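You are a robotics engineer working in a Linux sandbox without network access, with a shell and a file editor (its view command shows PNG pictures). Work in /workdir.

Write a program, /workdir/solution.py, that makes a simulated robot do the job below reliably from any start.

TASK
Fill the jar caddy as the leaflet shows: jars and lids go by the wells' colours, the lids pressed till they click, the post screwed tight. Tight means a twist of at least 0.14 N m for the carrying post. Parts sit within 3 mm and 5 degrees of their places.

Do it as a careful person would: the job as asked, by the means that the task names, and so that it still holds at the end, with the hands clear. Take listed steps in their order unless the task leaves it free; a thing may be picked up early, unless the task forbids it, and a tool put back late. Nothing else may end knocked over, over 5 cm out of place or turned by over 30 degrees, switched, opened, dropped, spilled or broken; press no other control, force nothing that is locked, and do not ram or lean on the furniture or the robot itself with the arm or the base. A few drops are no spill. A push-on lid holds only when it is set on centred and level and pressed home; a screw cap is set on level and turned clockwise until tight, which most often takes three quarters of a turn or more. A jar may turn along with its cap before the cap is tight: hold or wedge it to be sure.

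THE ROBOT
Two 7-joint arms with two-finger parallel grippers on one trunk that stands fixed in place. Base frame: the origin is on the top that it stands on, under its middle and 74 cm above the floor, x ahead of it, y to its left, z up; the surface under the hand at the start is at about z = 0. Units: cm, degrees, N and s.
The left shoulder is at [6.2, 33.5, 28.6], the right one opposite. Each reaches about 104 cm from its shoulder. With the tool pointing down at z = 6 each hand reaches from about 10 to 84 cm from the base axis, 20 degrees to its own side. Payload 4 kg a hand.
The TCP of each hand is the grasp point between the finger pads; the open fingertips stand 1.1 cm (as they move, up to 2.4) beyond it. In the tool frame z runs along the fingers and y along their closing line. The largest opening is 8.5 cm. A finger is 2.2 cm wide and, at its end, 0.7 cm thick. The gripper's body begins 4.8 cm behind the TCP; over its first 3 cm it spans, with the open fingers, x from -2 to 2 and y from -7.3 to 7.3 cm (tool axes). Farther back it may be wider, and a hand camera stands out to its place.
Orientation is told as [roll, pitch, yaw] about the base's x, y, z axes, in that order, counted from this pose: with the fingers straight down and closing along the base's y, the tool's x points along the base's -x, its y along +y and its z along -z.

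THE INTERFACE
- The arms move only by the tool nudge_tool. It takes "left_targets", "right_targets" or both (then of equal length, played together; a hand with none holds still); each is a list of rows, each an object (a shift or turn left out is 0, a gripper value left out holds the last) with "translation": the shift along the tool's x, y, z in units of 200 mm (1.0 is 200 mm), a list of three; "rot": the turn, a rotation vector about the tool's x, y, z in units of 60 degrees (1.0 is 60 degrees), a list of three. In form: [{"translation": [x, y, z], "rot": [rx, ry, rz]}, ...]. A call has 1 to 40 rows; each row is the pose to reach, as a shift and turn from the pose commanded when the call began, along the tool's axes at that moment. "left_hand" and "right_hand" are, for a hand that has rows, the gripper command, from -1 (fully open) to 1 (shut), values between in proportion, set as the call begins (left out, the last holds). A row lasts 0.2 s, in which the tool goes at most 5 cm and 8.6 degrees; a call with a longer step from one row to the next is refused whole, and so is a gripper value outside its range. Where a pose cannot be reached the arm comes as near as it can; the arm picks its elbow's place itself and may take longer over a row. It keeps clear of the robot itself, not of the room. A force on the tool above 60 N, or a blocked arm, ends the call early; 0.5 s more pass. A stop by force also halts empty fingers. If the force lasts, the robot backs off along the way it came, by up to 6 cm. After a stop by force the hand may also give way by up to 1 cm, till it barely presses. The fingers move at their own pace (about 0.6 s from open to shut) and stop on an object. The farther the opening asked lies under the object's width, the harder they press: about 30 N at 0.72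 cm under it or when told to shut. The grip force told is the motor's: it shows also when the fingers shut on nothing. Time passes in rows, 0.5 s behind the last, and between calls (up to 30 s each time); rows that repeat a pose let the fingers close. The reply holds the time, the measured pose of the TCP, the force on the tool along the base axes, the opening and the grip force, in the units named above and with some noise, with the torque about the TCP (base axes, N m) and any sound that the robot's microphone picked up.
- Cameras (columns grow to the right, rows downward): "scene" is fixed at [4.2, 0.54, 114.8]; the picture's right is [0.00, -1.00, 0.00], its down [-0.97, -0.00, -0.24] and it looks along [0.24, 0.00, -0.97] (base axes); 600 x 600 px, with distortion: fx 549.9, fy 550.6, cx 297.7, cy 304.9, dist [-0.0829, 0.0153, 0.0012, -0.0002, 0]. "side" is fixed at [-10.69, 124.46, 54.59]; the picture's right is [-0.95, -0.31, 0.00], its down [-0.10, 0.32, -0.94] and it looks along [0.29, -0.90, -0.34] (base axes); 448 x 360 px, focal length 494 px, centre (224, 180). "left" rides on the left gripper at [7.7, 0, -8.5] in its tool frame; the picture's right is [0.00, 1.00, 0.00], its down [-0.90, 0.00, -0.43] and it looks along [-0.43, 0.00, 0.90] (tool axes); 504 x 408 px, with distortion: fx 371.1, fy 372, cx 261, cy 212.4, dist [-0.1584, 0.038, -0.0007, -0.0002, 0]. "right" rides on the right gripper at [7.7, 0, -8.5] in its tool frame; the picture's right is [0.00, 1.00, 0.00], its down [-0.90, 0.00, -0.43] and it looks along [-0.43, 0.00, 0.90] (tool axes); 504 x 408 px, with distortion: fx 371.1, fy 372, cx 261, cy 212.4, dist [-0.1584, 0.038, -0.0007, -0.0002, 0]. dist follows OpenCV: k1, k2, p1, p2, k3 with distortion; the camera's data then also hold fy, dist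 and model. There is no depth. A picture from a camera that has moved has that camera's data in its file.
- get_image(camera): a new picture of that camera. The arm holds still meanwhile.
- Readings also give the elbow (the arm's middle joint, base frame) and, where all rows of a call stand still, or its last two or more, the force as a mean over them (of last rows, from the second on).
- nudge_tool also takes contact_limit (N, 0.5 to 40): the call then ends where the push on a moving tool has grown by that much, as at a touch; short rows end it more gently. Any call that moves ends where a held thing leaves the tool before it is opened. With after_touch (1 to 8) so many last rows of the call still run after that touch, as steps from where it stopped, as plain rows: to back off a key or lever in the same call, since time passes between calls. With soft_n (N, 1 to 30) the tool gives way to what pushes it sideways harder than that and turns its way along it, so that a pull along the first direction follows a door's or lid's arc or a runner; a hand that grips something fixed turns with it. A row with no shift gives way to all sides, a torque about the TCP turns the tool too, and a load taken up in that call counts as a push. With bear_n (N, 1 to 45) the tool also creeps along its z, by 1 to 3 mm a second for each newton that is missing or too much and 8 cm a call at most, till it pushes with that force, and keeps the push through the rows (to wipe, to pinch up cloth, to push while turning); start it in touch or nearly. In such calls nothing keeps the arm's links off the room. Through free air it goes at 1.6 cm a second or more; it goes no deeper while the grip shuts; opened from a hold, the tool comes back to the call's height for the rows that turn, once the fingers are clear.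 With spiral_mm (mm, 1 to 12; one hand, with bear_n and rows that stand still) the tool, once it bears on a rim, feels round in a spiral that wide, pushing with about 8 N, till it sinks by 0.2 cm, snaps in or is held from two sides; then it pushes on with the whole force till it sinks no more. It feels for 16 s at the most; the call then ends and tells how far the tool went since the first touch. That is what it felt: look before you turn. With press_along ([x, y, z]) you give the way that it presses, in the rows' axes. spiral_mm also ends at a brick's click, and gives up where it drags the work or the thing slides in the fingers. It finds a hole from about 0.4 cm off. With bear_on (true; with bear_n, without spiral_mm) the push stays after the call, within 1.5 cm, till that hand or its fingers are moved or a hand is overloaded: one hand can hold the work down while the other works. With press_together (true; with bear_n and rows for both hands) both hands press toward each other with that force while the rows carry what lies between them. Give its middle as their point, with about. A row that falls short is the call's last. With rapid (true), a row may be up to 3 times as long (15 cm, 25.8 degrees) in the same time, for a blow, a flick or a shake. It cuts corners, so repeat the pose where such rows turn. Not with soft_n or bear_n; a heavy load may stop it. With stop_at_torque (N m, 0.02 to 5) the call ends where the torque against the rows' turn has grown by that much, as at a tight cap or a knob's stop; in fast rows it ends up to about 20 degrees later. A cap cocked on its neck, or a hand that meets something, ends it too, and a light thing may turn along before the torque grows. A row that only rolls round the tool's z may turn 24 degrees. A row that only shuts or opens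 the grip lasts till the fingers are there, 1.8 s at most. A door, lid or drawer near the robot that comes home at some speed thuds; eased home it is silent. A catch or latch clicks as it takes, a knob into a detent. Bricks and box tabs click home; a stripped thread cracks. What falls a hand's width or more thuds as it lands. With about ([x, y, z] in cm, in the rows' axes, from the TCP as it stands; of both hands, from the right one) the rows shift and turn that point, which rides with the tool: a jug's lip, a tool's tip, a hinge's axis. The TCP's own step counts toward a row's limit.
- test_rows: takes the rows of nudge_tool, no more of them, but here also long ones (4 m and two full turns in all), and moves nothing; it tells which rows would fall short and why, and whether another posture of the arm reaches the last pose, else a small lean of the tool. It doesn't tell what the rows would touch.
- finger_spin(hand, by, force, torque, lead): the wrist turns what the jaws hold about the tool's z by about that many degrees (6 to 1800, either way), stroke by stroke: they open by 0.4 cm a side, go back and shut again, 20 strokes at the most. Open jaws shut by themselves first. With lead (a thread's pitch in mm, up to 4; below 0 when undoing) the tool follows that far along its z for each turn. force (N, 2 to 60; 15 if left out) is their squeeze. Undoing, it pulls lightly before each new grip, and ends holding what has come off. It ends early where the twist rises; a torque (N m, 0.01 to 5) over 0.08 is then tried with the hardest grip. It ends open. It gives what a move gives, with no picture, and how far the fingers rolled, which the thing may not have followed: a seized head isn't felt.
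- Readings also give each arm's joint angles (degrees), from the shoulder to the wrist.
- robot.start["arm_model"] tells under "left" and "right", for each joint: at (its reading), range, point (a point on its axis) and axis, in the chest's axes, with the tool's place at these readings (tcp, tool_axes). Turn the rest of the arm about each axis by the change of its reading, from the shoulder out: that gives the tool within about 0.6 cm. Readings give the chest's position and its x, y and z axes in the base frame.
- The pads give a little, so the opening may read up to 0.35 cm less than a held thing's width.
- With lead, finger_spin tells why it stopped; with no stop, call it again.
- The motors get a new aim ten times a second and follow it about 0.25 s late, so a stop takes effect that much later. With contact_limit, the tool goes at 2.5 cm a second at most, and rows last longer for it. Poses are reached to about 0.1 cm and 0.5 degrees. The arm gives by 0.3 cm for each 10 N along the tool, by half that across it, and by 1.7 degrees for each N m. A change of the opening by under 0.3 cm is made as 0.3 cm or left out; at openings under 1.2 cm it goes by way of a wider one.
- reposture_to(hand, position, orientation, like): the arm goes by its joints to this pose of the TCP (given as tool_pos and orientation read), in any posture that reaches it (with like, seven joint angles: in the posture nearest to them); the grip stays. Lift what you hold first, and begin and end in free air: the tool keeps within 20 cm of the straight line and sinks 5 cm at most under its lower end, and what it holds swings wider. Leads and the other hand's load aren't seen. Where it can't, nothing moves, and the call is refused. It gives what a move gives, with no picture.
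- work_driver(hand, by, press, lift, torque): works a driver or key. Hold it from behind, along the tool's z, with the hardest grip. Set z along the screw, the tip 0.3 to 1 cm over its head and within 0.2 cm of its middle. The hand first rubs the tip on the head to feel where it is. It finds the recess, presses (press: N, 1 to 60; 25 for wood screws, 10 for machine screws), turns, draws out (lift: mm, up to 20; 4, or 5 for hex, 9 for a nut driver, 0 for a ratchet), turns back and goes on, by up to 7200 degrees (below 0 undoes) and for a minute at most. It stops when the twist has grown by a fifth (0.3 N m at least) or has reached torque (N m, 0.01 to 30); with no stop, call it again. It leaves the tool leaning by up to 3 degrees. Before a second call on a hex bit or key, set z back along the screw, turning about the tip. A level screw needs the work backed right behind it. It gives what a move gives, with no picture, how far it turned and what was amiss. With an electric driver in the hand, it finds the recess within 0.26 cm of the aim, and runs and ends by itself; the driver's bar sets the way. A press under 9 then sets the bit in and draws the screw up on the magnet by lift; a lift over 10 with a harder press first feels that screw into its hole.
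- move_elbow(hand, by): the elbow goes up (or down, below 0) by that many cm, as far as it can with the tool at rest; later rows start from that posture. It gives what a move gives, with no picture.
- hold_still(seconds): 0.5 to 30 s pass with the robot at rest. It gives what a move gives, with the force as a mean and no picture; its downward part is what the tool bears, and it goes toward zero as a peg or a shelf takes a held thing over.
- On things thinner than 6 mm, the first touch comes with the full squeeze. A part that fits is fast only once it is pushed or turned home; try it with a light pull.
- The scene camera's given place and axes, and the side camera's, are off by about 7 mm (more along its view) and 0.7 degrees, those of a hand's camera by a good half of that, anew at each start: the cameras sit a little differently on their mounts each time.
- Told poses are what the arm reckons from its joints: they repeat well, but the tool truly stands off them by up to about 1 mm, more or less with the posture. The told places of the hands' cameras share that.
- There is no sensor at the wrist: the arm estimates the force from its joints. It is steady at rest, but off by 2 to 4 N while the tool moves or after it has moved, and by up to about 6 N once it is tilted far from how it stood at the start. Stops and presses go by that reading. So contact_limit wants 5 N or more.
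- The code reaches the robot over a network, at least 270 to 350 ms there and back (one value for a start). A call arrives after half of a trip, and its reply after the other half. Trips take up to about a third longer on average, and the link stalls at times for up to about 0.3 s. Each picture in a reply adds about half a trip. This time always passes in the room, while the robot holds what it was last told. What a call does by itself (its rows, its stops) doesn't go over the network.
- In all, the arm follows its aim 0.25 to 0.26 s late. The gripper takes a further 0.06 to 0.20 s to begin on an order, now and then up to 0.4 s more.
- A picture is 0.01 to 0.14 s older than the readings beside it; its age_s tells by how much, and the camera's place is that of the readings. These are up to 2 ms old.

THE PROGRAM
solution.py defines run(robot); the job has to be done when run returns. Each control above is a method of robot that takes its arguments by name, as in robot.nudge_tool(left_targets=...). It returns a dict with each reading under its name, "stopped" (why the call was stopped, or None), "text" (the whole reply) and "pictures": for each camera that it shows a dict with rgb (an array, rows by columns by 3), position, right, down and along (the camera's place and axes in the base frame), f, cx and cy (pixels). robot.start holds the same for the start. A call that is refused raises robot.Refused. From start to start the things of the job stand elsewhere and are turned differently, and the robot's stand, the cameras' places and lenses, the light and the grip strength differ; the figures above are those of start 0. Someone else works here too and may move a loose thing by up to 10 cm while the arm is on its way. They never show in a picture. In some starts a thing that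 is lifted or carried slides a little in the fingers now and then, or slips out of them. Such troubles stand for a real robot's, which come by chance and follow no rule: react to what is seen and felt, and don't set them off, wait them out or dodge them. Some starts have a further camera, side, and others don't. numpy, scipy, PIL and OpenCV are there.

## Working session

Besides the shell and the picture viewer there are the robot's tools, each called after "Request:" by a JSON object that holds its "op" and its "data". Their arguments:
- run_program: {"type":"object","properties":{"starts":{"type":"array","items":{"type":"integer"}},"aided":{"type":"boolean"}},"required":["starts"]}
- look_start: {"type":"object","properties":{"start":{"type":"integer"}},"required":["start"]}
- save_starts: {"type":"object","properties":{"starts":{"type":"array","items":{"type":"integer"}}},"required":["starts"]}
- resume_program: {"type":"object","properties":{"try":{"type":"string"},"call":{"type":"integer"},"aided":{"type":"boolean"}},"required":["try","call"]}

Start 0 reads:
time_s: 0.0
left_tool_pos: [36.63, 8.57, 33.12]
left_orientation: [0.0, 0.0, 0.0]
left_contact_force: [0.0, 0.0, 0.0]
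left_ft_torque: [0.0, 0.0, 0.0]
left_grip_width: 8.51
left_finger_force: 0.0
left_joint angles: [24.7, 12.3, -17.3, 88.7, 3.7, 79.6, 137.7]
left_elbow: [14.19, 29.9, 69.68]
right_tool_pos: [45.44, -29.85, 32.32]
right_orientation: [0.0, 0.0, 0.0]
right_contact_force: [0.0, 0.0, 0.0]
right_ft_torque: [0.0, 0.0, 0.0]
right_grip_width: 8.51
right_finger_force: 0.0
right_joint angles: [-45.4, 34.7, -85.5, 88.3, 34.6, 88.8, 140.1]
right_elbow: [21.7, -50.49, 63.5]
chest position: [0.01, -0.0, 28.58]
chest axes: [[1.0, 0.0004, 0.0], [-0.0004, 1.0, 0.0], [0.0, 0.0, 1.0]]
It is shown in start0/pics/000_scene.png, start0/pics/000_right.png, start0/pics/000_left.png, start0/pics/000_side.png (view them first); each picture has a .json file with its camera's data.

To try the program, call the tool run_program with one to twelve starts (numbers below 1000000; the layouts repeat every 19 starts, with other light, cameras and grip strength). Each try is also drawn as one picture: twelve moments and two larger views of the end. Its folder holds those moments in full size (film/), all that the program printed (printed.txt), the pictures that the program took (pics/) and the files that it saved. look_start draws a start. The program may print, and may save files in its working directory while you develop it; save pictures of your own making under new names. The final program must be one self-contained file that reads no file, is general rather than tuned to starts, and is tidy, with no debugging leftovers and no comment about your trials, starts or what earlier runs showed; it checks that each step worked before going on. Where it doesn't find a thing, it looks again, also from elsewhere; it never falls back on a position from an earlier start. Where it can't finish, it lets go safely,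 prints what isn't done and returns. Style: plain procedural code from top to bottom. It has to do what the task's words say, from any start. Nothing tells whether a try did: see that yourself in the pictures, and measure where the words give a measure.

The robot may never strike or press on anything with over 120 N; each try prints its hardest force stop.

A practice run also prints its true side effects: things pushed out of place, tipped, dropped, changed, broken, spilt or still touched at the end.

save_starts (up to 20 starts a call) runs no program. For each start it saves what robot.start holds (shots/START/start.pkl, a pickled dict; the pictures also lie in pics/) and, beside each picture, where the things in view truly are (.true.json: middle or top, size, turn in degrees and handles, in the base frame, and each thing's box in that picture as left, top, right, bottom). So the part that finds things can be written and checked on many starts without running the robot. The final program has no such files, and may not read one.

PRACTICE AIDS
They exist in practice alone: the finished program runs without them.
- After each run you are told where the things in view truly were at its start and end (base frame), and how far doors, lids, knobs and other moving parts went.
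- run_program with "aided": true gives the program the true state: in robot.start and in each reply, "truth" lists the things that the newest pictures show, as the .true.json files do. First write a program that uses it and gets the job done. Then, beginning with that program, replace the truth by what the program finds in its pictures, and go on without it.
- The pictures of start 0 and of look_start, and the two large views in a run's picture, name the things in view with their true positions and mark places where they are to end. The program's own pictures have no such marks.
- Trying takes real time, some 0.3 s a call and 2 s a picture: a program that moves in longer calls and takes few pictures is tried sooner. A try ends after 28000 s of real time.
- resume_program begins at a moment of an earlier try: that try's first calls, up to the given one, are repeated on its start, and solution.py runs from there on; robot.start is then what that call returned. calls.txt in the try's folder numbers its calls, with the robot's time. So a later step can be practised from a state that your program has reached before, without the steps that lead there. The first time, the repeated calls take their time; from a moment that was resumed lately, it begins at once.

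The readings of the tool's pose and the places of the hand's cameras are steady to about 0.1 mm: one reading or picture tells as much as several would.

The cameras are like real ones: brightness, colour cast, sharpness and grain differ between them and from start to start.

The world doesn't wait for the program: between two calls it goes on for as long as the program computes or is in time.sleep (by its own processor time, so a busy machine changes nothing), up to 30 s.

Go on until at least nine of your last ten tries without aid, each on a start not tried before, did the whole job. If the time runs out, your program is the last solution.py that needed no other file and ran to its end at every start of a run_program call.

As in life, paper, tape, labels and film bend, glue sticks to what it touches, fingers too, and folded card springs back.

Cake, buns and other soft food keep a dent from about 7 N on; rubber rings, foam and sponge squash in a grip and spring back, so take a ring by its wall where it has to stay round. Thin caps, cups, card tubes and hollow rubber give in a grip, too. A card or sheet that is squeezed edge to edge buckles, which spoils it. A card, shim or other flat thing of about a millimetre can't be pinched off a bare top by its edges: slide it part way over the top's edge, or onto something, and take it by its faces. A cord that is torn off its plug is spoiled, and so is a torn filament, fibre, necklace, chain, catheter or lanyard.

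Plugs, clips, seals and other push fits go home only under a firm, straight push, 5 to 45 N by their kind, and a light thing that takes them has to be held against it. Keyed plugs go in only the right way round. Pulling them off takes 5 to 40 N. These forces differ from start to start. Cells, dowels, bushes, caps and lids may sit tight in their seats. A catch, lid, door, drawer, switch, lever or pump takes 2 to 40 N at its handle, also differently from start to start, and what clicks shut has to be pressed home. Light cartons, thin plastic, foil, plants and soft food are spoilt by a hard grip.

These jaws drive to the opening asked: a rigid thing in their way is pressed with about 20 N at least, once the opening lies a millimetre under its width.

```bash
cd /workdir; ls -laR . | head -50; for f in start0/pics/*.json; do echo $f; cat $f; echo; done; nproc; free -g; python3 -c "import cv2, scipy, numpy; print(cv2.__version__, scipy.__version__, numpy.__version__)"; pip list 2>/dev/null
```

```text
.:
total 16
drwxr-xr-x  4 agent agent 4096 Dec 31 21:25 .
drwxr-xr-x 22 root  root  4096 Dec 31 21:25 ..
drwxr-xr-x  2 agent agent 4096 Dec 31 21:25 pics
drwxr-xr-x  3 agent agent 4096 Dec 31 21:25 start0

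./pics:
total 8
drwxr-xr-x 2 agent agent 4096 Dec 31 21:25 .
drwxr-xr-x 4 agent agent 4096 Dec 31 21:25 ..

./start0:
total 12
drwxr-xr-x 3 agent agent 4096 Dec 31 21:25 .
drwxr-xr-x 4 agent agent 4096 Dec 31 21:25 ..
drwxr-xr-x 2 agent agent 4096 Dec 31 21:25 pics

./start0/pics:
total 1312
drwxr-xr-x 2 agent agent   4096 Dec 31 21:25 .
drwxr-xr-x 3 agent agent   4096 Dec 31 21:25 ..
-rw-r--r-- 1 agent agent    269 Jan  1  1970 000_left.json
-rw-r--r-- 1 agent agent 258349 Jan  1  1970 000_left.png
-rw-r--r-- 1 agent agent    271 Jan  1  1970 000_right.json
-rw-r--r-- 1 agent agent 310795 Jan  1  1970 000_right.png
-rw-r--r-- 1 agent agent    263 Jan  1  1970 000_scene.json
-rw-r--r-- 1 agent agent 449626 Jan  1  1970 000_scene.png
-rw-r--r-- 1 agent agent    197 Jan  1  1970 000_side.json
-rw-r--r-- 1 agent agent 294040 Jan  1  1970 000_side.png
start0/pics/000_left.json
{"position": [28.9, 8.59, 41.55], "right": [-0.0012, 1.0, 0.0002], "down": [0.9023, 0.0009, 0.4312], "along": [0.4312, 0.0007, -0.9023], "f": 371.1, "cx": 261.0, "cy": 212.4, "fy": 372.0, "dist": [-0.1584, 0.038, -0.0007, -0.0002, 0], "model": "radial", "age_s": 0.029}
start0/pics/000_right.json
{"position": [37.76, -29.81, 40.75], "right": [-0.0006, 1.0, 0.0008], "down": [0.9019, 0.0002, 0.4318], "along": [0.4318, 0.001, -0.9019], "f": 371.1, "cx": 261.0, "cy": 212.4, "fy": 372.0, "dist": [-0.1584, 0.038, -0.0007, -0.0002, 0], "model": "radial", "age_s": 0.028}
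start0/pics/000_scene.json
{"position": [4.2, 0.54, 114.8], "right": [0.0043, -1.0, 0.0], "down": [-0.9708, -0.0042, -0.24], "along": [0.24, 0.001, -0.9708], "f": 549.9, "cx": 297.7, "cy": 304.9, "fy": 550.6, "dist": [-0.0829, 0.0153, 0.0012, -0.0002, 0], "model": "radial", "age_s": 0.036}
start0/pics/000_side.json
{"position": [-10.69, 124.46, 54.59], "right": [-0.9514, -0.3079, 0.0], "down": [-0.1039, 0.3211, -0.9413], "along": [0.2898, -0.8956, -0.3374], "f": 494.5, "cx": 224.0, "cy": 180.0, "age_s": 0.03}
2
               total        used        free      shared  buff/cache   available
Mem:               3           0           3           0           0           3
Swap:              0           0           0
4.12.0 1.16.1 2.3.5
```

View /workdir/start0/pics/000_scene.png

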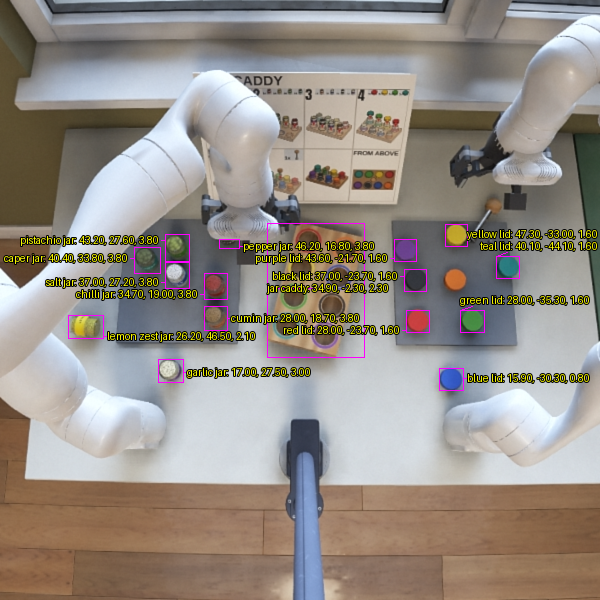

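View /workdir/start0/pics/000_right.png

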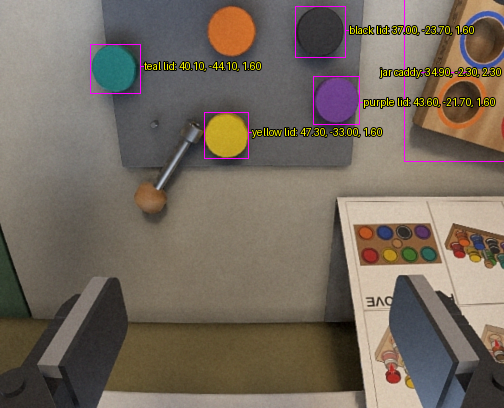

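View /workdir/start0/pics/000_left.png

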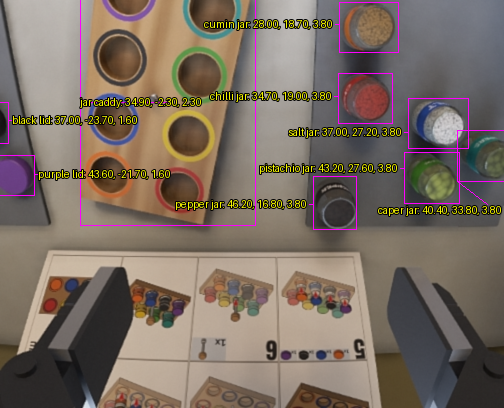

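View /workdir/start0/pics/000_side.png

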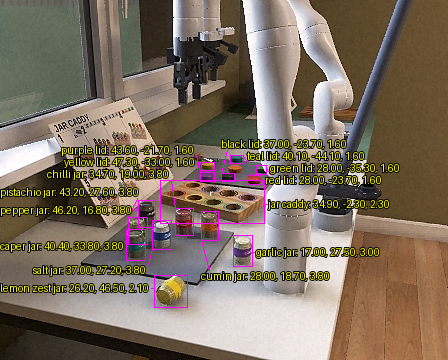

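Request:
{"op": "save_starts", "data": {"starts": [0,1,2,3,4,5,6,7,8,9,10,11,12,13,14,15,16,17,18]}}

```text
shots/0: start.pkl, pics/000_scene.true.json, pics/000_right.true.json, pics/000_left.true.json, pics/000_side.true.json
shots/1: start.pkl, pics/000_scene.true.json, pics/000_right.true.json, pics/000_left.true.json, pics/000_side.true.json
shots/2: start.pkl, pics/000_scene.true.json, pics/000_right.true.json, pics/000_left.true.json, pics/000_side.true.json
shots/3: start.pkl, pics/000_scene.true.json, pics/000_right.true.json, pics/000_left.true.json, pics/000_side.true.json
shots/4: start.pkl, pics/000_scene.true.json, pics/000_right.true.json, pics/000_left.true.json, pics/000_side.true.json
shots/5: start.pkl, pics/000_scene.true.json, pics/000_right.true.json, pics/000_left.true.json, pics/000_side.true.json
shots/6: start.pkl, pics/000_scene.true.json, pics/000_right.true.json, pics/000_left.true.json, pics/000_side.true.json
shots/7: start.pkl, pics/000_scene.true.json, pics/000_right.true.json, pics/000_left.true.json, pics/000_side.true.json
shots/8: start.pkl, pics/000_scene.true.json, pics/000_right.true.json, pics/000_left.true.json, pics/000_side.true.json
shots/9: start.pkl, pics/000_scene.true.json, pics/000_right.true.json, pics/000_left.true.json, pics/000_side.true.json
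shots/10: start.pkl, pics/000_scene.true.json, pics/000_right.true.json, pics/000_left.true.json, pics/000_side.true.json
shots/11: start.pkl, pics/000_scene.true.json, pics/000_right.true.json, pics/000_left.true.json, pics/000_side.true.json
shots/12: start.pkl, pics/000_scene.true.json, pics/000_right.true.json, pics/000_left.true.json, pics/000_side.true.json
shots/13: start.pkl, pics/000_scene.true.json, pics/000_right.true.json, pics/000_left.true.json, pics/000_side.true.json
shots/14: start.pkl, pics/000_scene.true.json, pics/000_right.true.json, pics/000_left.true.json, pics/000_side.true.json
shots/15: start.pkl, pics/000_scene.true.json, pics/000_right.true.json, pics/000_left.true.json, pics/000_side.true.json
shots/16: start.pkl, pics/000_scene.true.json, pics/000_right.true.json, pics/000_left.true.json, pics/000_side.true.json
shots/17: start.pkl, pics/000_scene.true.json, pics/000_right.true.json, pics/000_left.true.json, pics/000_side.true.json
shots/18: start.pkl, pics/000_scene.true.json, pics/000_right.true.json, pics/000_left.true.json, pics/000_side.true.json
```

```bash
cd /workdir; ls shots/0 shots/0/pics; cat shots/0/pics/000_scene.true.json; echo; python3 -c "
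import pickle
d=pickle.load(open('shots/0/start.pkl','rb'))
for k,v in d.items():
    if k=='pictures':
        for c,p in v.items(): print(c,{a:(b if a!='rgb' else b.shape) for a,b in p.items()})
    else: print(k,':',v)
"
```

```text
shots/0:
pics
start.pkl

shots/0/pics:
000_left.json
000_left.png
000_left.true.json
000_right.json
000_right.png
000_right.true.json
000_scene.json
000_scene.png
000_scene.true.json
000_side.json
000_side.png
000_side.true.json
{"time_s": 0.0, "things": [{"name": "jar caddy", "centre": [34.9, -2.3, 2.3], "size": [26.4, 14.8, 4.5], "yaw": -14.0, "tilt": 0, "foot_top_z": [0.0, 4.5], "box": [267, 223, 364, 357]}, {"name": "caper jar", "centre": [40.4, 33.8, 3.8], "size": [4.2, 4.2, 6.0], "yaw": 103.0, "tilt": 0, "foot_top_z": [0.8, 6.8], "box": [134, 247, 160, 273]}, {"name": "pistachio jar", "centre": [43.2, 27.6, 3.8], "size": [4.2, 4.2, 6.0], "yaw": -102.0, "tilt": 0, "foot_top_z": [0.8, 6.8], "box": [165, 234, 189, 261]}, {"name": "lemon zest jar", "centre": [26.2, 46.5, 2.1], "size": [4.2, 4.2, 6.0], "yaw": -8.0, "tilt": 90, "foot_top_z": [-0.9, 5.0], "box": [68, 315, 103, 338]}, {"name": "chilli jar", "centre": [34.7, 19.0, 3.8], "size": [4.2, 4.2, 6.0], "yaw": -171.0, "tilt": 0, "foot_top_z": [0.8, 6.8], "box": [204, 273, 227, 299]}, {"name": "garlic jar", "centre": [17.0, 27.5, 3.0], "size": [4.2, 4.2, 6.0], "yaw": 83.0, "tilt": 0, "foot_top_z": [0.0, 6.0], "box": [158, 359, 183, 382]}, {"name": "pepper jar", "centre": [46.2, 16.8, 3.8], "size": [4.2, 4.2, 6.0], "yaw": -90.0, "tilt": 0, "foot_top_z": [0.8, 6.8], "box": [219, 239, 239, 248]}, {"name": "salt jar", "centre": [37.0, 27.2, 3.8], "size": [4.2, 4.2, 6.0], "yaw": -90.0, "tilt": 0, "foot_top_z": [0.8, 6.8], "box": [165, 262, 189, 288]}, {"name": "cumin jar", "centre": [28.0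, 18.7, 3.8], "size": [4.2, 4.2, 6.0], "yaw": -90.0, "tilt": 0, "foot_top_z": [0.8, 6.8], "box": [204, 306, 227, 330]}, {"name": "teal lid", "centre": [40.1, -44.1, 1.6], "size": [4.6, 4.6, 1.6], "yaw": -22.0, "tilt": 0, "foot_top_z": [0.8, 2.4], "box": [496, 256, 519, 278]}, {"name": "green lid", "centre": [28.0, -35.3, 1.6], "size": [4.6, 4.6, 1.6], "yaw": -71.0, "tilt": 0, "foot_top_z": [0.8, 2.4], "box": [460, 310, 484, 332]}, {"name": "yellow lid", "centre": [47.3, -33.0, 1.6], "size": [4.6, 4.6, 1.6], "yaw": -115.0, "tilt": 0, "foot_top_z": [0.8, 2.4], "box": [445, 224, 467, 246]}, {"name": "red lid", "centre": [28.0, -23.7, 1.6], "size": [4.6, 4.6, 1.6], "yaw": 90.0, "tilt": 0, "foot_top_z": [0.8, 2.4], "box": [406, 310, 429, 332]}, {"name": "purple lid", "centre": [43.6, -21.7, 1.6], "size": [4.6, 4.6, 1.6], "yaw": 108.0, "tilt": 0, "foot_top_z": [0.8, 2.4], "box": [394, 239, 416, 261]}, {"name": "black lid", "centre": [37.0, -23.7, 1.6], "size": [4.6, 4.6, 1.6], "yaw": 90.0, "tilt": 0, "foot_top_z": [0.8, 2.4], "box": [404, 269, 426, 291]}, {"name": "blue lid", "centre": [15.9, -30.3, 0.8], "size": [4.6, 4.6, 1.6], "yaw": -5.0, "tilt": 0, "foot_top_z": [0.0, 1.6], "box": [439, 368, 463, 390]}]}
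stopped : None
text : time_s: 0.0
left_tool_pos: [36.63, 8.57, 33.12]
left_orientation: [0.0, 0.0, 0.0]
left_contact_force: [0.0, 0.0, 0.0]
left_ft_torque: [0.0, 0.0, 0.0]
left_grip_width: 8.51
left_finger_force: 0.0
left_joint angles: [24.7, 12.3, -17.3, 88.7, 3.7, 79.6, 137.7]
left_elbow: [14.19, 29.9, 69.68]
right_tool_pos: [45.44, -29.85, 32.32]
right_orientation: [0.0, 0.0, 0.0]
right_contact_force: [0.0, 0.0, 0.0]
right_ft_torque: [0.0, 0.0, 0.0]
right_grip_width: 8.51
right_finger_force: 0.0
right_joint angles: [-45.4, 34.7, -85.5, 88.3, 34.6, 88.8, 140.1]
right_elbow: [21.7, -50.49, 63.5]
chest position: [0.01, -0.0, 28.58]
chest axes: [[1.0, 0.0004, 0.0], [-0.0004, 1.0, 0.0], [0.0, 0.0, 1.0]]
time_s : 0.0
left_tool_pos : [36.63, 8.57, 33.12]
left_orientation : [0.0, 0.0, 0.0]
left_contact_force : [0.0, 0.0, 0.0]
left_ft_torque : [0.0, 0.0, 0.0]
left_grip_width : 8.51
left_finger_force : 0.0
left_joint angles : [24.7, 12.3, -17.3, 88.7, 3.7, 79.6, 137.7]
left_elbow : [14.19, 29.9, 69.68]
right_tool_pos : [45.44, -29.85, 32.32]
right_orientation : [0.0, 0.0, 0.0]
right_contact_force : [0.0, 0.0, 0.0]
right_ft_torque : [0.0, 0.0, 0.0]
right_grip_width : 8.51
right_finger_force : 0.0
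right_joint angles : [-45.4, 34.7, -85.5, 88.3, 34.6, 88.8, 140.1]
right_elbow : [21.7, -50.49, 63.5]
chest position : [0.01, -0.0, 28.58]
chest axes : [[1.0, 0.0004, 0.0], [-0.0004, 1.0, 0.0], [0.0, 0.0, 1.0]]
scene {'position': array([  4.2 ,   0.54, 114.8 ]), 'right': array([ 0.0043, -1.    ,  0.    ]), 'down': array([-0.9708, -0.0042, -0.24  ]), 'along': array([ 0.24  ,  0.001 , -0.9708]), 'f': 549.9, 'cx': 297.7, 'cy': 304.9, 'fy': 550.6, 'dist': array([-0.0829,  0.0153,  0.0012, -0.0002,  0.    ]), 'model': 'radial', 'age_s': 0.036, 'rgb': (600, 600, 3)}
right {'position': array([ 37.76, -29.81,  40.75]), 'right': array([-6.e-04,  1.e+00,  8.e-04]), 'down': array([9.019e-01, 2.000e-04, 4.318e-01]), 'along': array([ 0.4318,  0.001 , -0.9019]), 'f': 371.1, 'cx': 261.0, 'cy': 212.4, 'fy': 372.0, 'dist': array([-0.1584,  0.038 , -0.0007, -0.0002,  0.    ]), 'model': 'radial', 'age_s': 0.028, 'rgb': (408, 504, 3)}
left {'position': array([28.9 ,  8.59, 41.55]), 'right': array([-1.2e-03,  1.0e+00,  2.0e-04]), 'down': array([9.023e-01, 9.000e-04, 4.312e-01]), 'along': array([ 4.312e-01,  7.000e-04, -9.023e-01]), 'f': 371.1, 'cx': 261.0, 'cy': 212.4, 'fy': 372.0, 'dist': array([-0.1584,  0.038 , -0.0007, -0.0002,  0.    ]), 'model': 'radial', 'age_s': 0.029, 'rgb': (408, 504, 3)}
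side {'position': array([-10.69, 124.46,  54.59]), 'right': array([-0.9514, -0.3079,  0.    ]), 'down': array([-0.1039,  0.3211, -0.9413]), 'along': array([ 0.2898, -0.8956, -0.3374]), 'f': 494.5, 'cx': 224.0, 'cy': 180.0, 'age_s': 0.03, 'rgb': (360, 448, 3)}
arm_model : {'left': {'at': [24.71, 12.29, -17.28, 88.72, 3.67, 79.55, 137.71], 'range': [[-175.0, 175.0], [-126.0, 126.0], [-175.0, 175.0], [2.0, 145.0], [-175.0, 175.0], [-117.0, 117.0], [-175.0, 175.0]], 'point': [[6.0, 33.0, -12.83], [6.22, 33.49, 0.0], [10.56, 32.2, 20.56], [14.2, 29.85, 41.16], [28.95, 15.58, 37.42], [36.64, 8.56, 35.5], [36.63, 8.55, 18.75]], 'axis': [[0.0, 0.0, -1.0], [0.418, 0.9085, 0.0], [0.1933, -0.0889, 0.9771], [0.6627, 0.7462, -0.0632], [0.7276, -0.6616, -0.1814], [0.6727, 0.7399, -0.0003], [-0.0002, -0.0002, -1.0]], 'slides': [False, False, False, False, False, False, False], 'tcp': [36.62, 8.54, 4.55], 'tool_axes': [[-1.0, -0.0002, 0.0002], [-0.0002, 1.0, -0.0002], [-0.0002, -0.0002, -1.0]]}, 'right': {'at': [-45.39, 34.69, -85.46, 88.26, 34.57, 88.81, 140.09], 'range': [[-175.0, 175.0], [-126.0, 126.0], [-175.0, 175.0], [2.0, 145.0], [-175.0, 175.0], [-117.0, 117.0], [-175.0, 175.0]], 'point': [[6.0, -33.0, -12.83], [5.62, -33.38, 0.0], [13.57, -42.35, 17.3], [21.65, -50.46, 34.96], [37.31, -36.69, 34.91], [45.42, -29.89, 34.7], [45.42, -29.87, 17.95]], 'axis': [[0.0, 0.0, 1.0], [0.7119, 0.7023, 0.0], [-0.3997, 0.4051, -0.8223], [-0.5193, 0.6391, 0.5673], [-0.7672, -0.6411, 0.02], [-0.6413, 0.7673, 0.0], [-0.0006, -0.0005, 1.0]], 'slides': [False, False, False, False, False, False, False], 'tcp': [45.43, -29.86, 3.75], 'tool_axes': [[-1.0, 0.0004, -0.0006], [0.0004, 1.0, 0.0005], [0.0006, 0.0005, -1.0]]}}
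```

```bash
cd /workdir; cat > mont.py <<'E'
import sys, cv2, numpy as np
def montage(files, out, cols=3, scale=1.0, crop=None):
    ims=[]
    for f in files:
        im=cv2.imread(f) if isinstance(f,str) else f
        if crop: im=im[crop[1]:crop[3],crop[0]:crop[2]]
        im=cv2.resize(im,None,fx=scale,fy=scale,interpolation=cv2.INTER_CUBIC if scale>1 else cv2.INTER_AREA)
        if isinstance(f,str): cv2.putText(im,f[-34:],(3,12),cv2.FONT_HERSHEY_SIMPLEX,0.4,(0,255,255),1)
        ims.append(im)
    h=max(i.shape[0] for i in ims); w=max(i.shape[1] for i in ims)
    rows=(len(ims)+cols-1)//cols
    M=np.zeros((rows*h,cols*w,3),np.uint8)
    for k,i in enumerate(ims):
        M[k//cols*h:k//cols*h+i.shape[0],k%cols*w:k%cols*w+i.shape[1]]=i
    cv2.imwrite(out,M)
if __name__=='__main__':
    montage(sys.argv[4:],sys.argv[1],int(sys.argv[2]),float(sys.argv[3]))
E
mkdir -p v; python3 -c "
from mont import *
montage([f'shots/{i}/pics/000_scene.png' for i in range(0,9)],'v/m1.png',3,1.0,(0,30,600,480))
montage([f'shots/{i}/pics/000_scene.png' for i in range(9,19)],'v/m2.png',3,1.0,(0,30,600,480))
"
python3 - <<'E'
import json,glob
for i in range(19):
    T={}
    for f in glob.glob(f'/workdir/shots/{i}/pics/*.true.json'):
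        for t in json.load(open(f))['things']: T[t['name']]=t
    print('---',i,len(T))
    print('; '.join(f"{n} {t['centre']} y{t['yaw']:.0f} t{t['tilt']}" + (f" {t['size']}" if ('jar' not in n and 'lid' not in n) or 'caddy' in n else '') for n,t in sorted(T.items(), key=lambda x:x[0][::-1])))
E
```

```text
--- 0 16
red lid [28.0, -23.7, 1.6] y90 t0; purple lid [43.6, -21.7, 1.6] y108 t0; blue lid [15.9, -30.3, 0.8] y-5 t0; black lid [37.0, -23.7, 1.6] y90 t0; teal lid [40.1, -44.1, 1.6] y-22 t0; green lid [28.0, -35.3, 1.6] y-71 t0; yellow lid [47.3, -33.0, 1.6] y-115 t0; garlic jar [17.0, 27.5, 3.0] y83 t0; chilli jar [34.7, 19.0, 3.8] y-171 t0; cumin jar [28.0, 18.7, 3.8] y-90 t0; pistachio jar [43.2, 27.6, 3.8] y-102 t0; caper jar [40.4, 33.8, 3.8] y103 t0; pepper jar [46.2, 16.8, 3.8] y-90 t0; salt jar [37.0, 27.2, 3.8] y-90 t0; lemon zest jar [26.2, 46.5, 2.1] y-8 t90; jar caddy [34.9, -2.3, 2.3] y-14 t0 [26.4, 14.8, 4.5]
--- 1 16
red lid [22.4, -15.0, 1.4] y-58 t18; purple lid [47.1, -12.5, 1.6] y-146 t0; blue lid [28.0, -22.2, 1.6] y90 t0; black lid [38.5, -14.4, 1.6] y23 t0; teal lid [32.6, -34.6, 1.6] y87 t0; green lid [13.4, -22.9, 0.8] y-17 t0; yellow lid [46.5, -20.5, 1.6] y46 t0; garlic jar [26.3, 34.1, 3.8] y-81 t0; chilli jar [34.7, 24.2, 3.8] y94 t0; cumin jar [24.5, 26.4, 3.8] y-138 t0; pistachio jar [46.1, 36.8, 3.8] y-91 t0; caper jar [38.1, 55.6, 2.1] y179 t90; pepper jar [47.7, 25.3, 3.8] y-77 t0; salt jar [34.5, 36.2, 3.8] y106 t0; lemon zest jar [24.4, 46.0, 3.8] y-170 t0; jar caddy [40.1, 5.7, 2.3] y89 t0 [26.4, 14.8, 4.5]
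--- 2 16
red lid [27.0, -10.6, 1.6] y-168 t0; purple lid [46.0, -13.7, 1.6] y90 t0; blue lid [16.8, -19.5, 0.8] y141 t0; black lid [39.0, -14.0, 1.6] y160 t0; teal lid [37.0, -30.7, 1.6] y90 t0; green lid [28.0, -30.7, 1.6] y90 t0; yellow lid [47.2, -20.4, 1.6] y163 t0; garlic jar [19.6, 37.8, 3.0] y95 t0; chilli jar [33.7, 23.0, 3.6] y-89 t30; cumin jar [28.0, 28.7, 3.8] y-90 t0; pistachio jar [47.9, 38.6, 3.8] y56 t0; caper jar [40.3, 49.0, 3.8] y92 t0; pepper jar [47.7, 25.5, 3.8] y121 t0; salt jar [39.5, 35.7, 3.8] y14 t0; lemon zest jar [26.3, 48.6, 3.8] y-58 t0; jar caddy [36.5, 7.5, 2.3] y-90 t0 [26.4, 14.8, 4.5]
--- 3 16
red lid [19.4, -16.4, 0.8] y-87 t0; purple lid [43.5, -17.2, 1.6] y-75 t0; blue lid [21.2, -30.1, 1.2] y-60 t12; black lid [36.1, -15.4, 1.6] y-92 t0; teal lid [32.7, -40.6, 1.5] y-138 t20; green lid [21.1, -39.1, 1.2] y20 t12; yellow lid [47.4, -26.1, 1.6] y-32 t0; garlic jar [12.5, 20.2, 3.0] y105 t0; chilli jar [37.7, 23.2, 3.8] y-93 t0; cumin jar [21.1, 15.6, 2.1] y163 t90; pistachio jar [46.1, 33.2, 3.8] y-91 t0; caper jar [40.4, 41.2, 3.8] y-111 t0; pepper jar [47.3, 23.5, 3.8] y-10 t0; salt jar [33.2, 33.2, 3.8] y117 t0; lemon zest jar [25.9, 40.1, 3.8] y57 t0; jar caddy [37.0, 3.2, 2.3] y-99 t0 [26.4, 14.8, 4.5]
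--- 4 16
red lid [16.6, -22.0, 1.3] y11 t13; purple lid [42.1, -18.8, 1.6] y-108 t0; blue lid [22.9, -27.8, 1.6] y87 t0; black lid [33.3, -21.3, 1.6] y-6 t0; teal lid [31.9, -38.2, 1.6] y33 t0; green lid [17.1, -39.1, 1.4] y-44 t16; yellow lid [40.9, -28.6, 1.6] y87 t0; garlic jar [4.1, 23.4, 3.0] y-16 t0; chilli jar [28.0, 21.4, 3.8] y-83 t0; cumin jar [18.7, 22.2, 3.8] y176 t0; pistachio jar [38.8, 30.9, 3.8] y-162 t0; caper jar [32.3, 38.1, 3.8] y94 t0; pepper jar [41.0, 23.7, 3.8] y-90 t0; salt jar [30.3, 30.8, 3.8] y23 t0; lemon zest jar [22.9, 43.4, 3.8] y79 t0; jar caddy [31.9, 2.5, 2.3] y-75 t0 [26.4, 14.8, 4.5]
--- 5 16
red lid [22.6, -20.4, 1.5] y-147 t20; purple lid [45.7, -15.4, 1.6] y56 t0; blue lid [28.0, -27.2, 1.6] y90 t0; black lid [32.8, -15.7, 1.6] y-79 t0; teal lid [34.8, -36.4, 1.6] y58 t0; green lid [14.7, -27.9, 0.8] y-35 t0; yellow lid [49.0, -29.5, 1.6] y-22 t0; garlic jar [28.1, 31.0, 3.8] y-94 t0; chilli jar [36.5, 21.9, 3.8] y-94 t0; cumin jar [23.6, 22.6, 3.8] y-71 t0; pistachio jar [49.5, 36.1, 3.8] y172 t0; caper jar [42.0, 41.7, 3.8] y-108 t0; pepper jar [46.7, 28.1, 3.8] y131 t0; salt jar [39.3, 34.5, 3.8] y174 t0; lemon zest jar [24.4, 43.5, 3.8] y-49 t0; jar caddy [34.5, 4.4, 2.3] y-14 t0 [26.4, 14.8, 4.5]
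--- 6 16
red lid [10.1, -20.1, 0.8] y-32 t0; purple lid [44.5, -25.4, 1.6] y-179 t0; blue lid [26.2, -29.8, 1.6] y-159 t0; black lid [37.6, -21.4, 1.6] y26 t0; teal lid [35.7, -44.0, 1.6] y132 t0; green lid [23.3, -42.9, 1.6] y-165 t0; yellow lid [46.0, -32.2, 1.6] y90 t0; garlic jar [15.2, 30.3, 3.0] y-171 t0; chilli jar [39.3, 18.5, 3.8] y0 t0; cumin jar [23.4, 19.1, 3.8] y-17 t0; pistachio jar [44.9, 25.6, 3.8] y-36 t0; caper jar [40.3, 37.8, 3.8] y-55 t0; pepper jar [46.0, 18.7, 3.8] y-90 t0; salt jar [37.7, 29.1, 3.8] y5 t0; lemon zest jar [27.9, 39.9, 3.8] y41 t0; jar caddy [42.6, -2.4, 2.3] y80 t0 [26.4, 14.8, 4.5]
--- 7 16
red lid [24.3, -13.9, 1.6] y70 t0; purple lid [40.0, -22.0, 1.6] y-163 t0; blue lid [20.3, -25.1, 1.3] y56 t13; black lid [35.9, -14.8, 1.6] y-85 t0; teal lid [34.4, -40.3, 1.4] y176 t18; green lid [19.6, -34.0, 1.3] y-138 t13; yellow lid [47.2, -27.8, 1.6] y42 t0; garlic jar [23.8, 33.4, 3.8] y-122 t0; chilli jar [37.0, 23.7, 3.8] y-90 t0; cumin jar [27.4, 20.8, 3.8] y-37 t0; pistachio jar [48.6, 29.6, 3.8] y-72 t0; caper jar [34.7, 40.7, 3.8] y-13 t0; pepper jar [42.7, 23.1, 3.8] y-85 t0; salt jar [37.0, 32.2, 3.8] y-90 t0; lemon zest jar [15.4, 41.1, 3.0] y157 t0; jar caddy [37.7, 2.9, 2.3] y-92 t0 [26.4, 14.8, 4.5]
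--- 8 16
red lid [27.5, -19.5, 1.6] y-161 t0; purple lid [47.5, -18.8, 1.6] y114 t0; blue lid [24.6, -30.7, 1.6] y-136 t0; black lid [38.7, -23.3, 1.6] y-150 t0; teal lid [38.7, -42.1, 1.6] y150 t0; green lid [16.1, -38.8, 0.8] y-174 t0; yellow lid [48.6, -29.7, 1.6] y146 t0; garlic jar [28.5, 27.5, 3.8] y-89 t0; chilli jar [38.9, 19.3, 3.8] y-2 t0; cumin jar [8.4, 16.1, 3.0] y-16 t0; pistachio jar [46.8, 32.5, 3.8] y-102 t0; caper jar [35.8, 38.4, 3.8] y23 t0; pepper jar [42.1, 11.4, 2.1] y-26 t90; salt jar [38.8, 27.4, 3.8] y-71 t0; lemon zest jar [25.7, 34.2, 3.8] y-145 t0; jar caddy [36.4, -2.1, 2.3] y17 t0 [26.4, 14.8, 4.5]
--- 9 16
red lid [19.5, -35.5, 0.8] y132 t0; purple lid [45.7, -32.0, 1.6] y89 t0; blue lid [28.0, -42.2, 1.6] y90 t0; black lid [37.0, -33.7, 1.6] y90 t0; teal lid [36.1, -53.3, 1.6] y-28 t0; green lid [24.9, -49.0, 1.6] y-5 t0; yellow lid [46.0, -42.2, 1.6] y90 t0; garlic jar [10.0, 18.0, 3.0] y154 t0; chilli jar [38.5, 10.9, 3.8] y-121 t0; cumin jar [17.3, 11.9, 2.1] y96 t90; pistachio jar [46.0, 20.4, 3.8] y-118 t0; caper jar [39.7, 29.2, 3.8] y-69 t0; pepper jar [47.6, 5.0, 3.8] y-129 t0; salt jar [36.7, 19.0, 3.8] y52 t0; lemon zest jar [17.0, 27.1, 2.1] y96 t90; jar caddy [33.8, -13.5, 2.3] y96 t0 [26.4, 14.8, 4.5]
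--- 10 16
red lid [23.5, -9.9, 1.3] y20 t13; purple lid [46.9, -12.4, 1.6] y28 t0; blue lid [22.6, -24.5, 1.5] y100 t20; black lid [37.7, -11.6, 1.6] y-152 t0; teal lid [36.6, -32.0, 1.6] y86 t0; green lid [26.4, -34.7, 1.6] y-131 t0; yellow lid [46.1, -24.2, 1.6] y86 t0; garlic jar [23.5, 39.4, 3.8] y122 t0; chilli jar [37.1, 25.5, 3.8] y104 t0; cumin jar [22.2, 31.1, 3.8] y-160 t0; pistachio jar [47.8, 39.3, 3.8] y-42 t0; caper jar [42.0, 45.0, 3.8] y-176 t0; pepper jar [46.1, 30.9, 3.8] y78 t0; salt jar [34.9, 37.2, 3.8] y-102 t0; lemon zest jar [16.3, 40.3, 2.1] y-97 t90; jar caddy [35.8, 8.9, 2.3] y16 t0 [26.4, 14.8, 4.5]
--- 11 16
red lid [21.9, -9.2, 1.2] y-106 t12; purple lid [46.4, -16.5, 1.6] y75 t0; blue lid [11.8, -21.4, 0.8] y-69 t0; black lid [32.1, -13.0, 1.6] y-40 t0; teal lid [39.1, -34.5, 1.6] y-119 t0; green lid [24.8, -35.1, 1.5] y135 t19; yellow lid [49.4, -24.0, 1.6] y20 t0; garlic jar [23.9, 41.4, 3.8] y-71 t0; chilli jar [39.6, 29.4, 3.8] y-168 t0; cumin jar [19.2, 29.3, 3.0] y-162 t0; pistachio jar [48.9, 39.6, 3.8] y-171 t0; caper jar [34.5, 49.4, 3.8] y42 t0; pepper jar [46.8, 31.0, 3.8] y6 t0; salt jar [42.4, 39.7, 3.8] y-150 t0; lemon zest jar [23.7, 49.8, 3.8] y-2 t0; jar caddy [38.9, 7.6, 2.3] y69 t0 [26.4, 14.8, 4.5]
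--- 12 16
red lid [21.2, -5.4, 1.6] y172 t0; purple lid [43.2, -9.4, 1.6] y23 t0; blue lid [22.9, -17.9, 1.6] y92 t0; black lid [31.6, -9.2, 1.6] y92 t0; teal lid [32.1, -26.1, 1.6] y92 t0; green lid [16.9, -28.6, 1.3] y12 t14; yellow lid [40.9, -17.4, 1.6] y92 t0; garlic jar [23.0, 42.2, 3.8] y-90 t0; chilli jar [32.0, 33.7, 3.8] y-90 t0; cumin jar [20.3, 32.8, 3.8] y131 t0; pistachio jar [40.7, 41.3, 3.8] y-2 t0; caper jar [29.0, 51.2, 3.8] y10 t0; pepper jar [42.7, 23.2, 2.1] y-174 t90; salt jar [29.3, 42.8, 3.8] y-89 t0; lemon zest jar [8.3, 43.4, 3.0] y69 t0; jar caddy [32.2, 9.0, 2.3] y-9 t0 [26.4, 14.8, 4.5]
--- 13 16
red lid [18.8, -31.2, 0.8] y93 t0; purple lid [47.6, -26.4, 1.6] y37 t0; blue lid [28.0, -37.2, 1.6] y90 t0; black lid [35.8, -25.0, 1.6] y81 t0; teal lid [39.0, -40.3, 1.6] y51 t0; green lid [21.2, -44.7, 1.2] y9 t12; yellow lid [46.0, -37.2, 1.6] y90 t0; garlic jar [17.7, 26.5, 2.1] y-85 t90; chilli jar [35.1, 12.0, 3.8] y56 t0; cumin jar [18.5, 11.4, 3.0] y-97 t0; pistachio jar [47.0, 24.4, 3.8] y67 t0; caper jar [41.8, 31.4, 3.8] y-131 t0; pepper jar [47.4, 16.2, 3.8] y-173 t0; salt jar [38.9, 24.3, 3.8] y117 t0; lemon zest jar [26.8, 34.9, 3.8] y57 t0; jar caddy [36.4, -7.1, 2.3] y-89 t0 [26.4, 14.8, 4.5]
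--- 14 16
red lid [26.0, -9.3, 1.6] y91 t0; purple lid [44.0, -9.1, 1.6] y91 t0; blue lid [26.1, -17.8, 1.6] y91 t0; black lid [35.0, -9.2, 1.6] y91 t0; teal lid [40.2, -29.3, 1.6] y160 t0; green lid [22.0, -26.8, 1.6] y72 t0; yellow lid [42.0, -15.9, 1.6] y-99 t0; garlic jar [26.7, 43.2, 3.8] y-96 t0; chilli jar [34.6, 37.5, 3.8] y169 t0; cumin jar [26.3, 31.4, 3.8] y-133 t0; pistachio jar [44.6, 38.7, 3.8] y104 t0; caper jar [36.5, 50.7, 3.8] y-96 t0; pepper jar [44.7, 30.5, 3.8] y100 t0; salt jar [43.1, 47.4, 3.8] y4 t0; lemon zest jar [28.8, 55.7, 3.8] y59 t0; jar caddy [35.8, 12.3, 2.3] y-97 t0 [26.4, 14.8, 4.5]
--- 15 16
red lid [22.0, -29.5, 1.6] y22 t0; purple lid [46.8, -31.4, 1.6] y-68 t0; blue lid [14.7, -41.5, 0.8] y138 t0; black lid [35.1, -32.3, 1.6] y85 t0; teal lid [38.7, -48.7, 1.6] y-42 t0; green lid [22.1, -47.1, 1.6] y-84 t0; yellow lid [47.1, -38.7, 1.6] y-14 t0; garlic jar [10.7, 6.7, 3.0] y116 t0; chilli jar [37.0, 8.7, 3.8] y-90 t0; cumin jar [17.0, 7.2, 2.1] y89 t90; pistachio jar [42.1, 15.1, 3.8] y-86 t0; caper jar [37.6, 22.3, 3.8] y-61 t0; pepper jar [43.7, 7.0, 3.8] y61 t0; salt jar [34.3, 14.5, 3.8] y167 t0; lemon zest jar [25.7, 17.8, 3.8] y150 t0; jar caddy [39.8, -11.1, 2.3] y-89 t0 [26.4, 14.8, 4.5]
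--- 16 16
red lid [20.4, -30.8, 1.3] y33 t13; purple lid [44.3, -35.1, 1.6] y9 t0; blue lid [22.7, -41.8, 1.6] y58 t0; black lid [35.6, -34.0, 1.6] y90 t0; teal lid [35.7, -51.0, 1.6] y90 t0; green lid [7.6, -50.8, 0.8] y59 t0; yellow lid [44.6, -42.5, 1.6] y90 t0; garlic jar [27.9, 18.1, 3.8] y-88 t0; chilli jar [35.9, 6.9, 3.8] y-61 t0; cumin jar [24.4, 11.6, 3.8] y-151 t0; pistachio jar [46.9, 21.7, 3.8] y149 t0; caper jar [34.1, 24.6, 3.8] y148 t0; pepper jar [47.6, 14.6, 3.8] y87 t0; salt jar [36.0, 17.3, 3.8] y-31 t0; lemon zest jar [14.1, 25.0, 3.0] y57 t0; jar caddy [36.4, -13.2, 2.3] y-86 t0 [26.4, 14.8, 4.5]
--- 17 16
red lid [16.5, -10.4, 0.8] y-32 t0; purple lid [43.0, -14.1, 1.6] y-171 t0; blue lid [18.1, -24.1, 0.8] y-43 t0; black lid [33.2, -13.5, 1.6] y-126 t0; teal lid [35.5, -31.3, 1.6] y-147 t0; green lid [28.0, -30.7, 1.6] y90 t0; yellow lid [44.4, -22.5, 1.6] y45 t0; garlic jar [24.9, 39.1, 3.8] y-148 t0; chilli jar [37.3, 30.4, 3.8] y41 t0; cumin jar [19.7, 27.7, 3.4] y156 t13; pistachio jar [43.7, 38.7, 3.8] y1 t0; caper jar [41.1, 47.0, 3.8] y51 t0; pepper jar [45.1, 28.4, 3.8] y-94 t0; salt jar [36.7, 37.5, 3.8] y-94 t0; lemon zest jar [26.2, 50.2, 3.8] y161 t0; jar caddy [38.9, 7.9, 2.3] y-87 t0 [26.4, 14.8, 4.5]
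--- 18 16
red lid [16.4, -11.6, 0.8] y-44 t0; purple lid [45.0, -10.2, 1.6] y-152 t0; blue lid [8.3, -24.6, 0.8] y175 t0; black lid [32.2, -12.1, 1.6] y1 t0; teal lid [36.7, -30.9, 1.6] y90 t0; green lid [28.0, -30.7, 1.6] y90 t0; yellow lid [46.0, -22.2, 1.6] y90 t0; garlic jar [22.6, 35.7, 3.8] y80 t0; chilli jar [34.6, 30.6, 3.8] y92 t0; cumin jar [25.8, 29.5, 3.8] y-92 t0; pistachio jar [47.2, 38.1, 3.8] y-93 t0; caper jar [32.5, 50.4, 3.8] y80 t0; pepper jar [43.8, 28.9, 3.8] y-92 t0; salt jar [37.7, 36.8, 3.8] y-32 t0; lemon zest jar [16.5, 44.9, 3.0] y48 t0; jar caddy [34.4, 10.8, 2.3] y-8 t0 [26.4, 14.8, 4.5]
```

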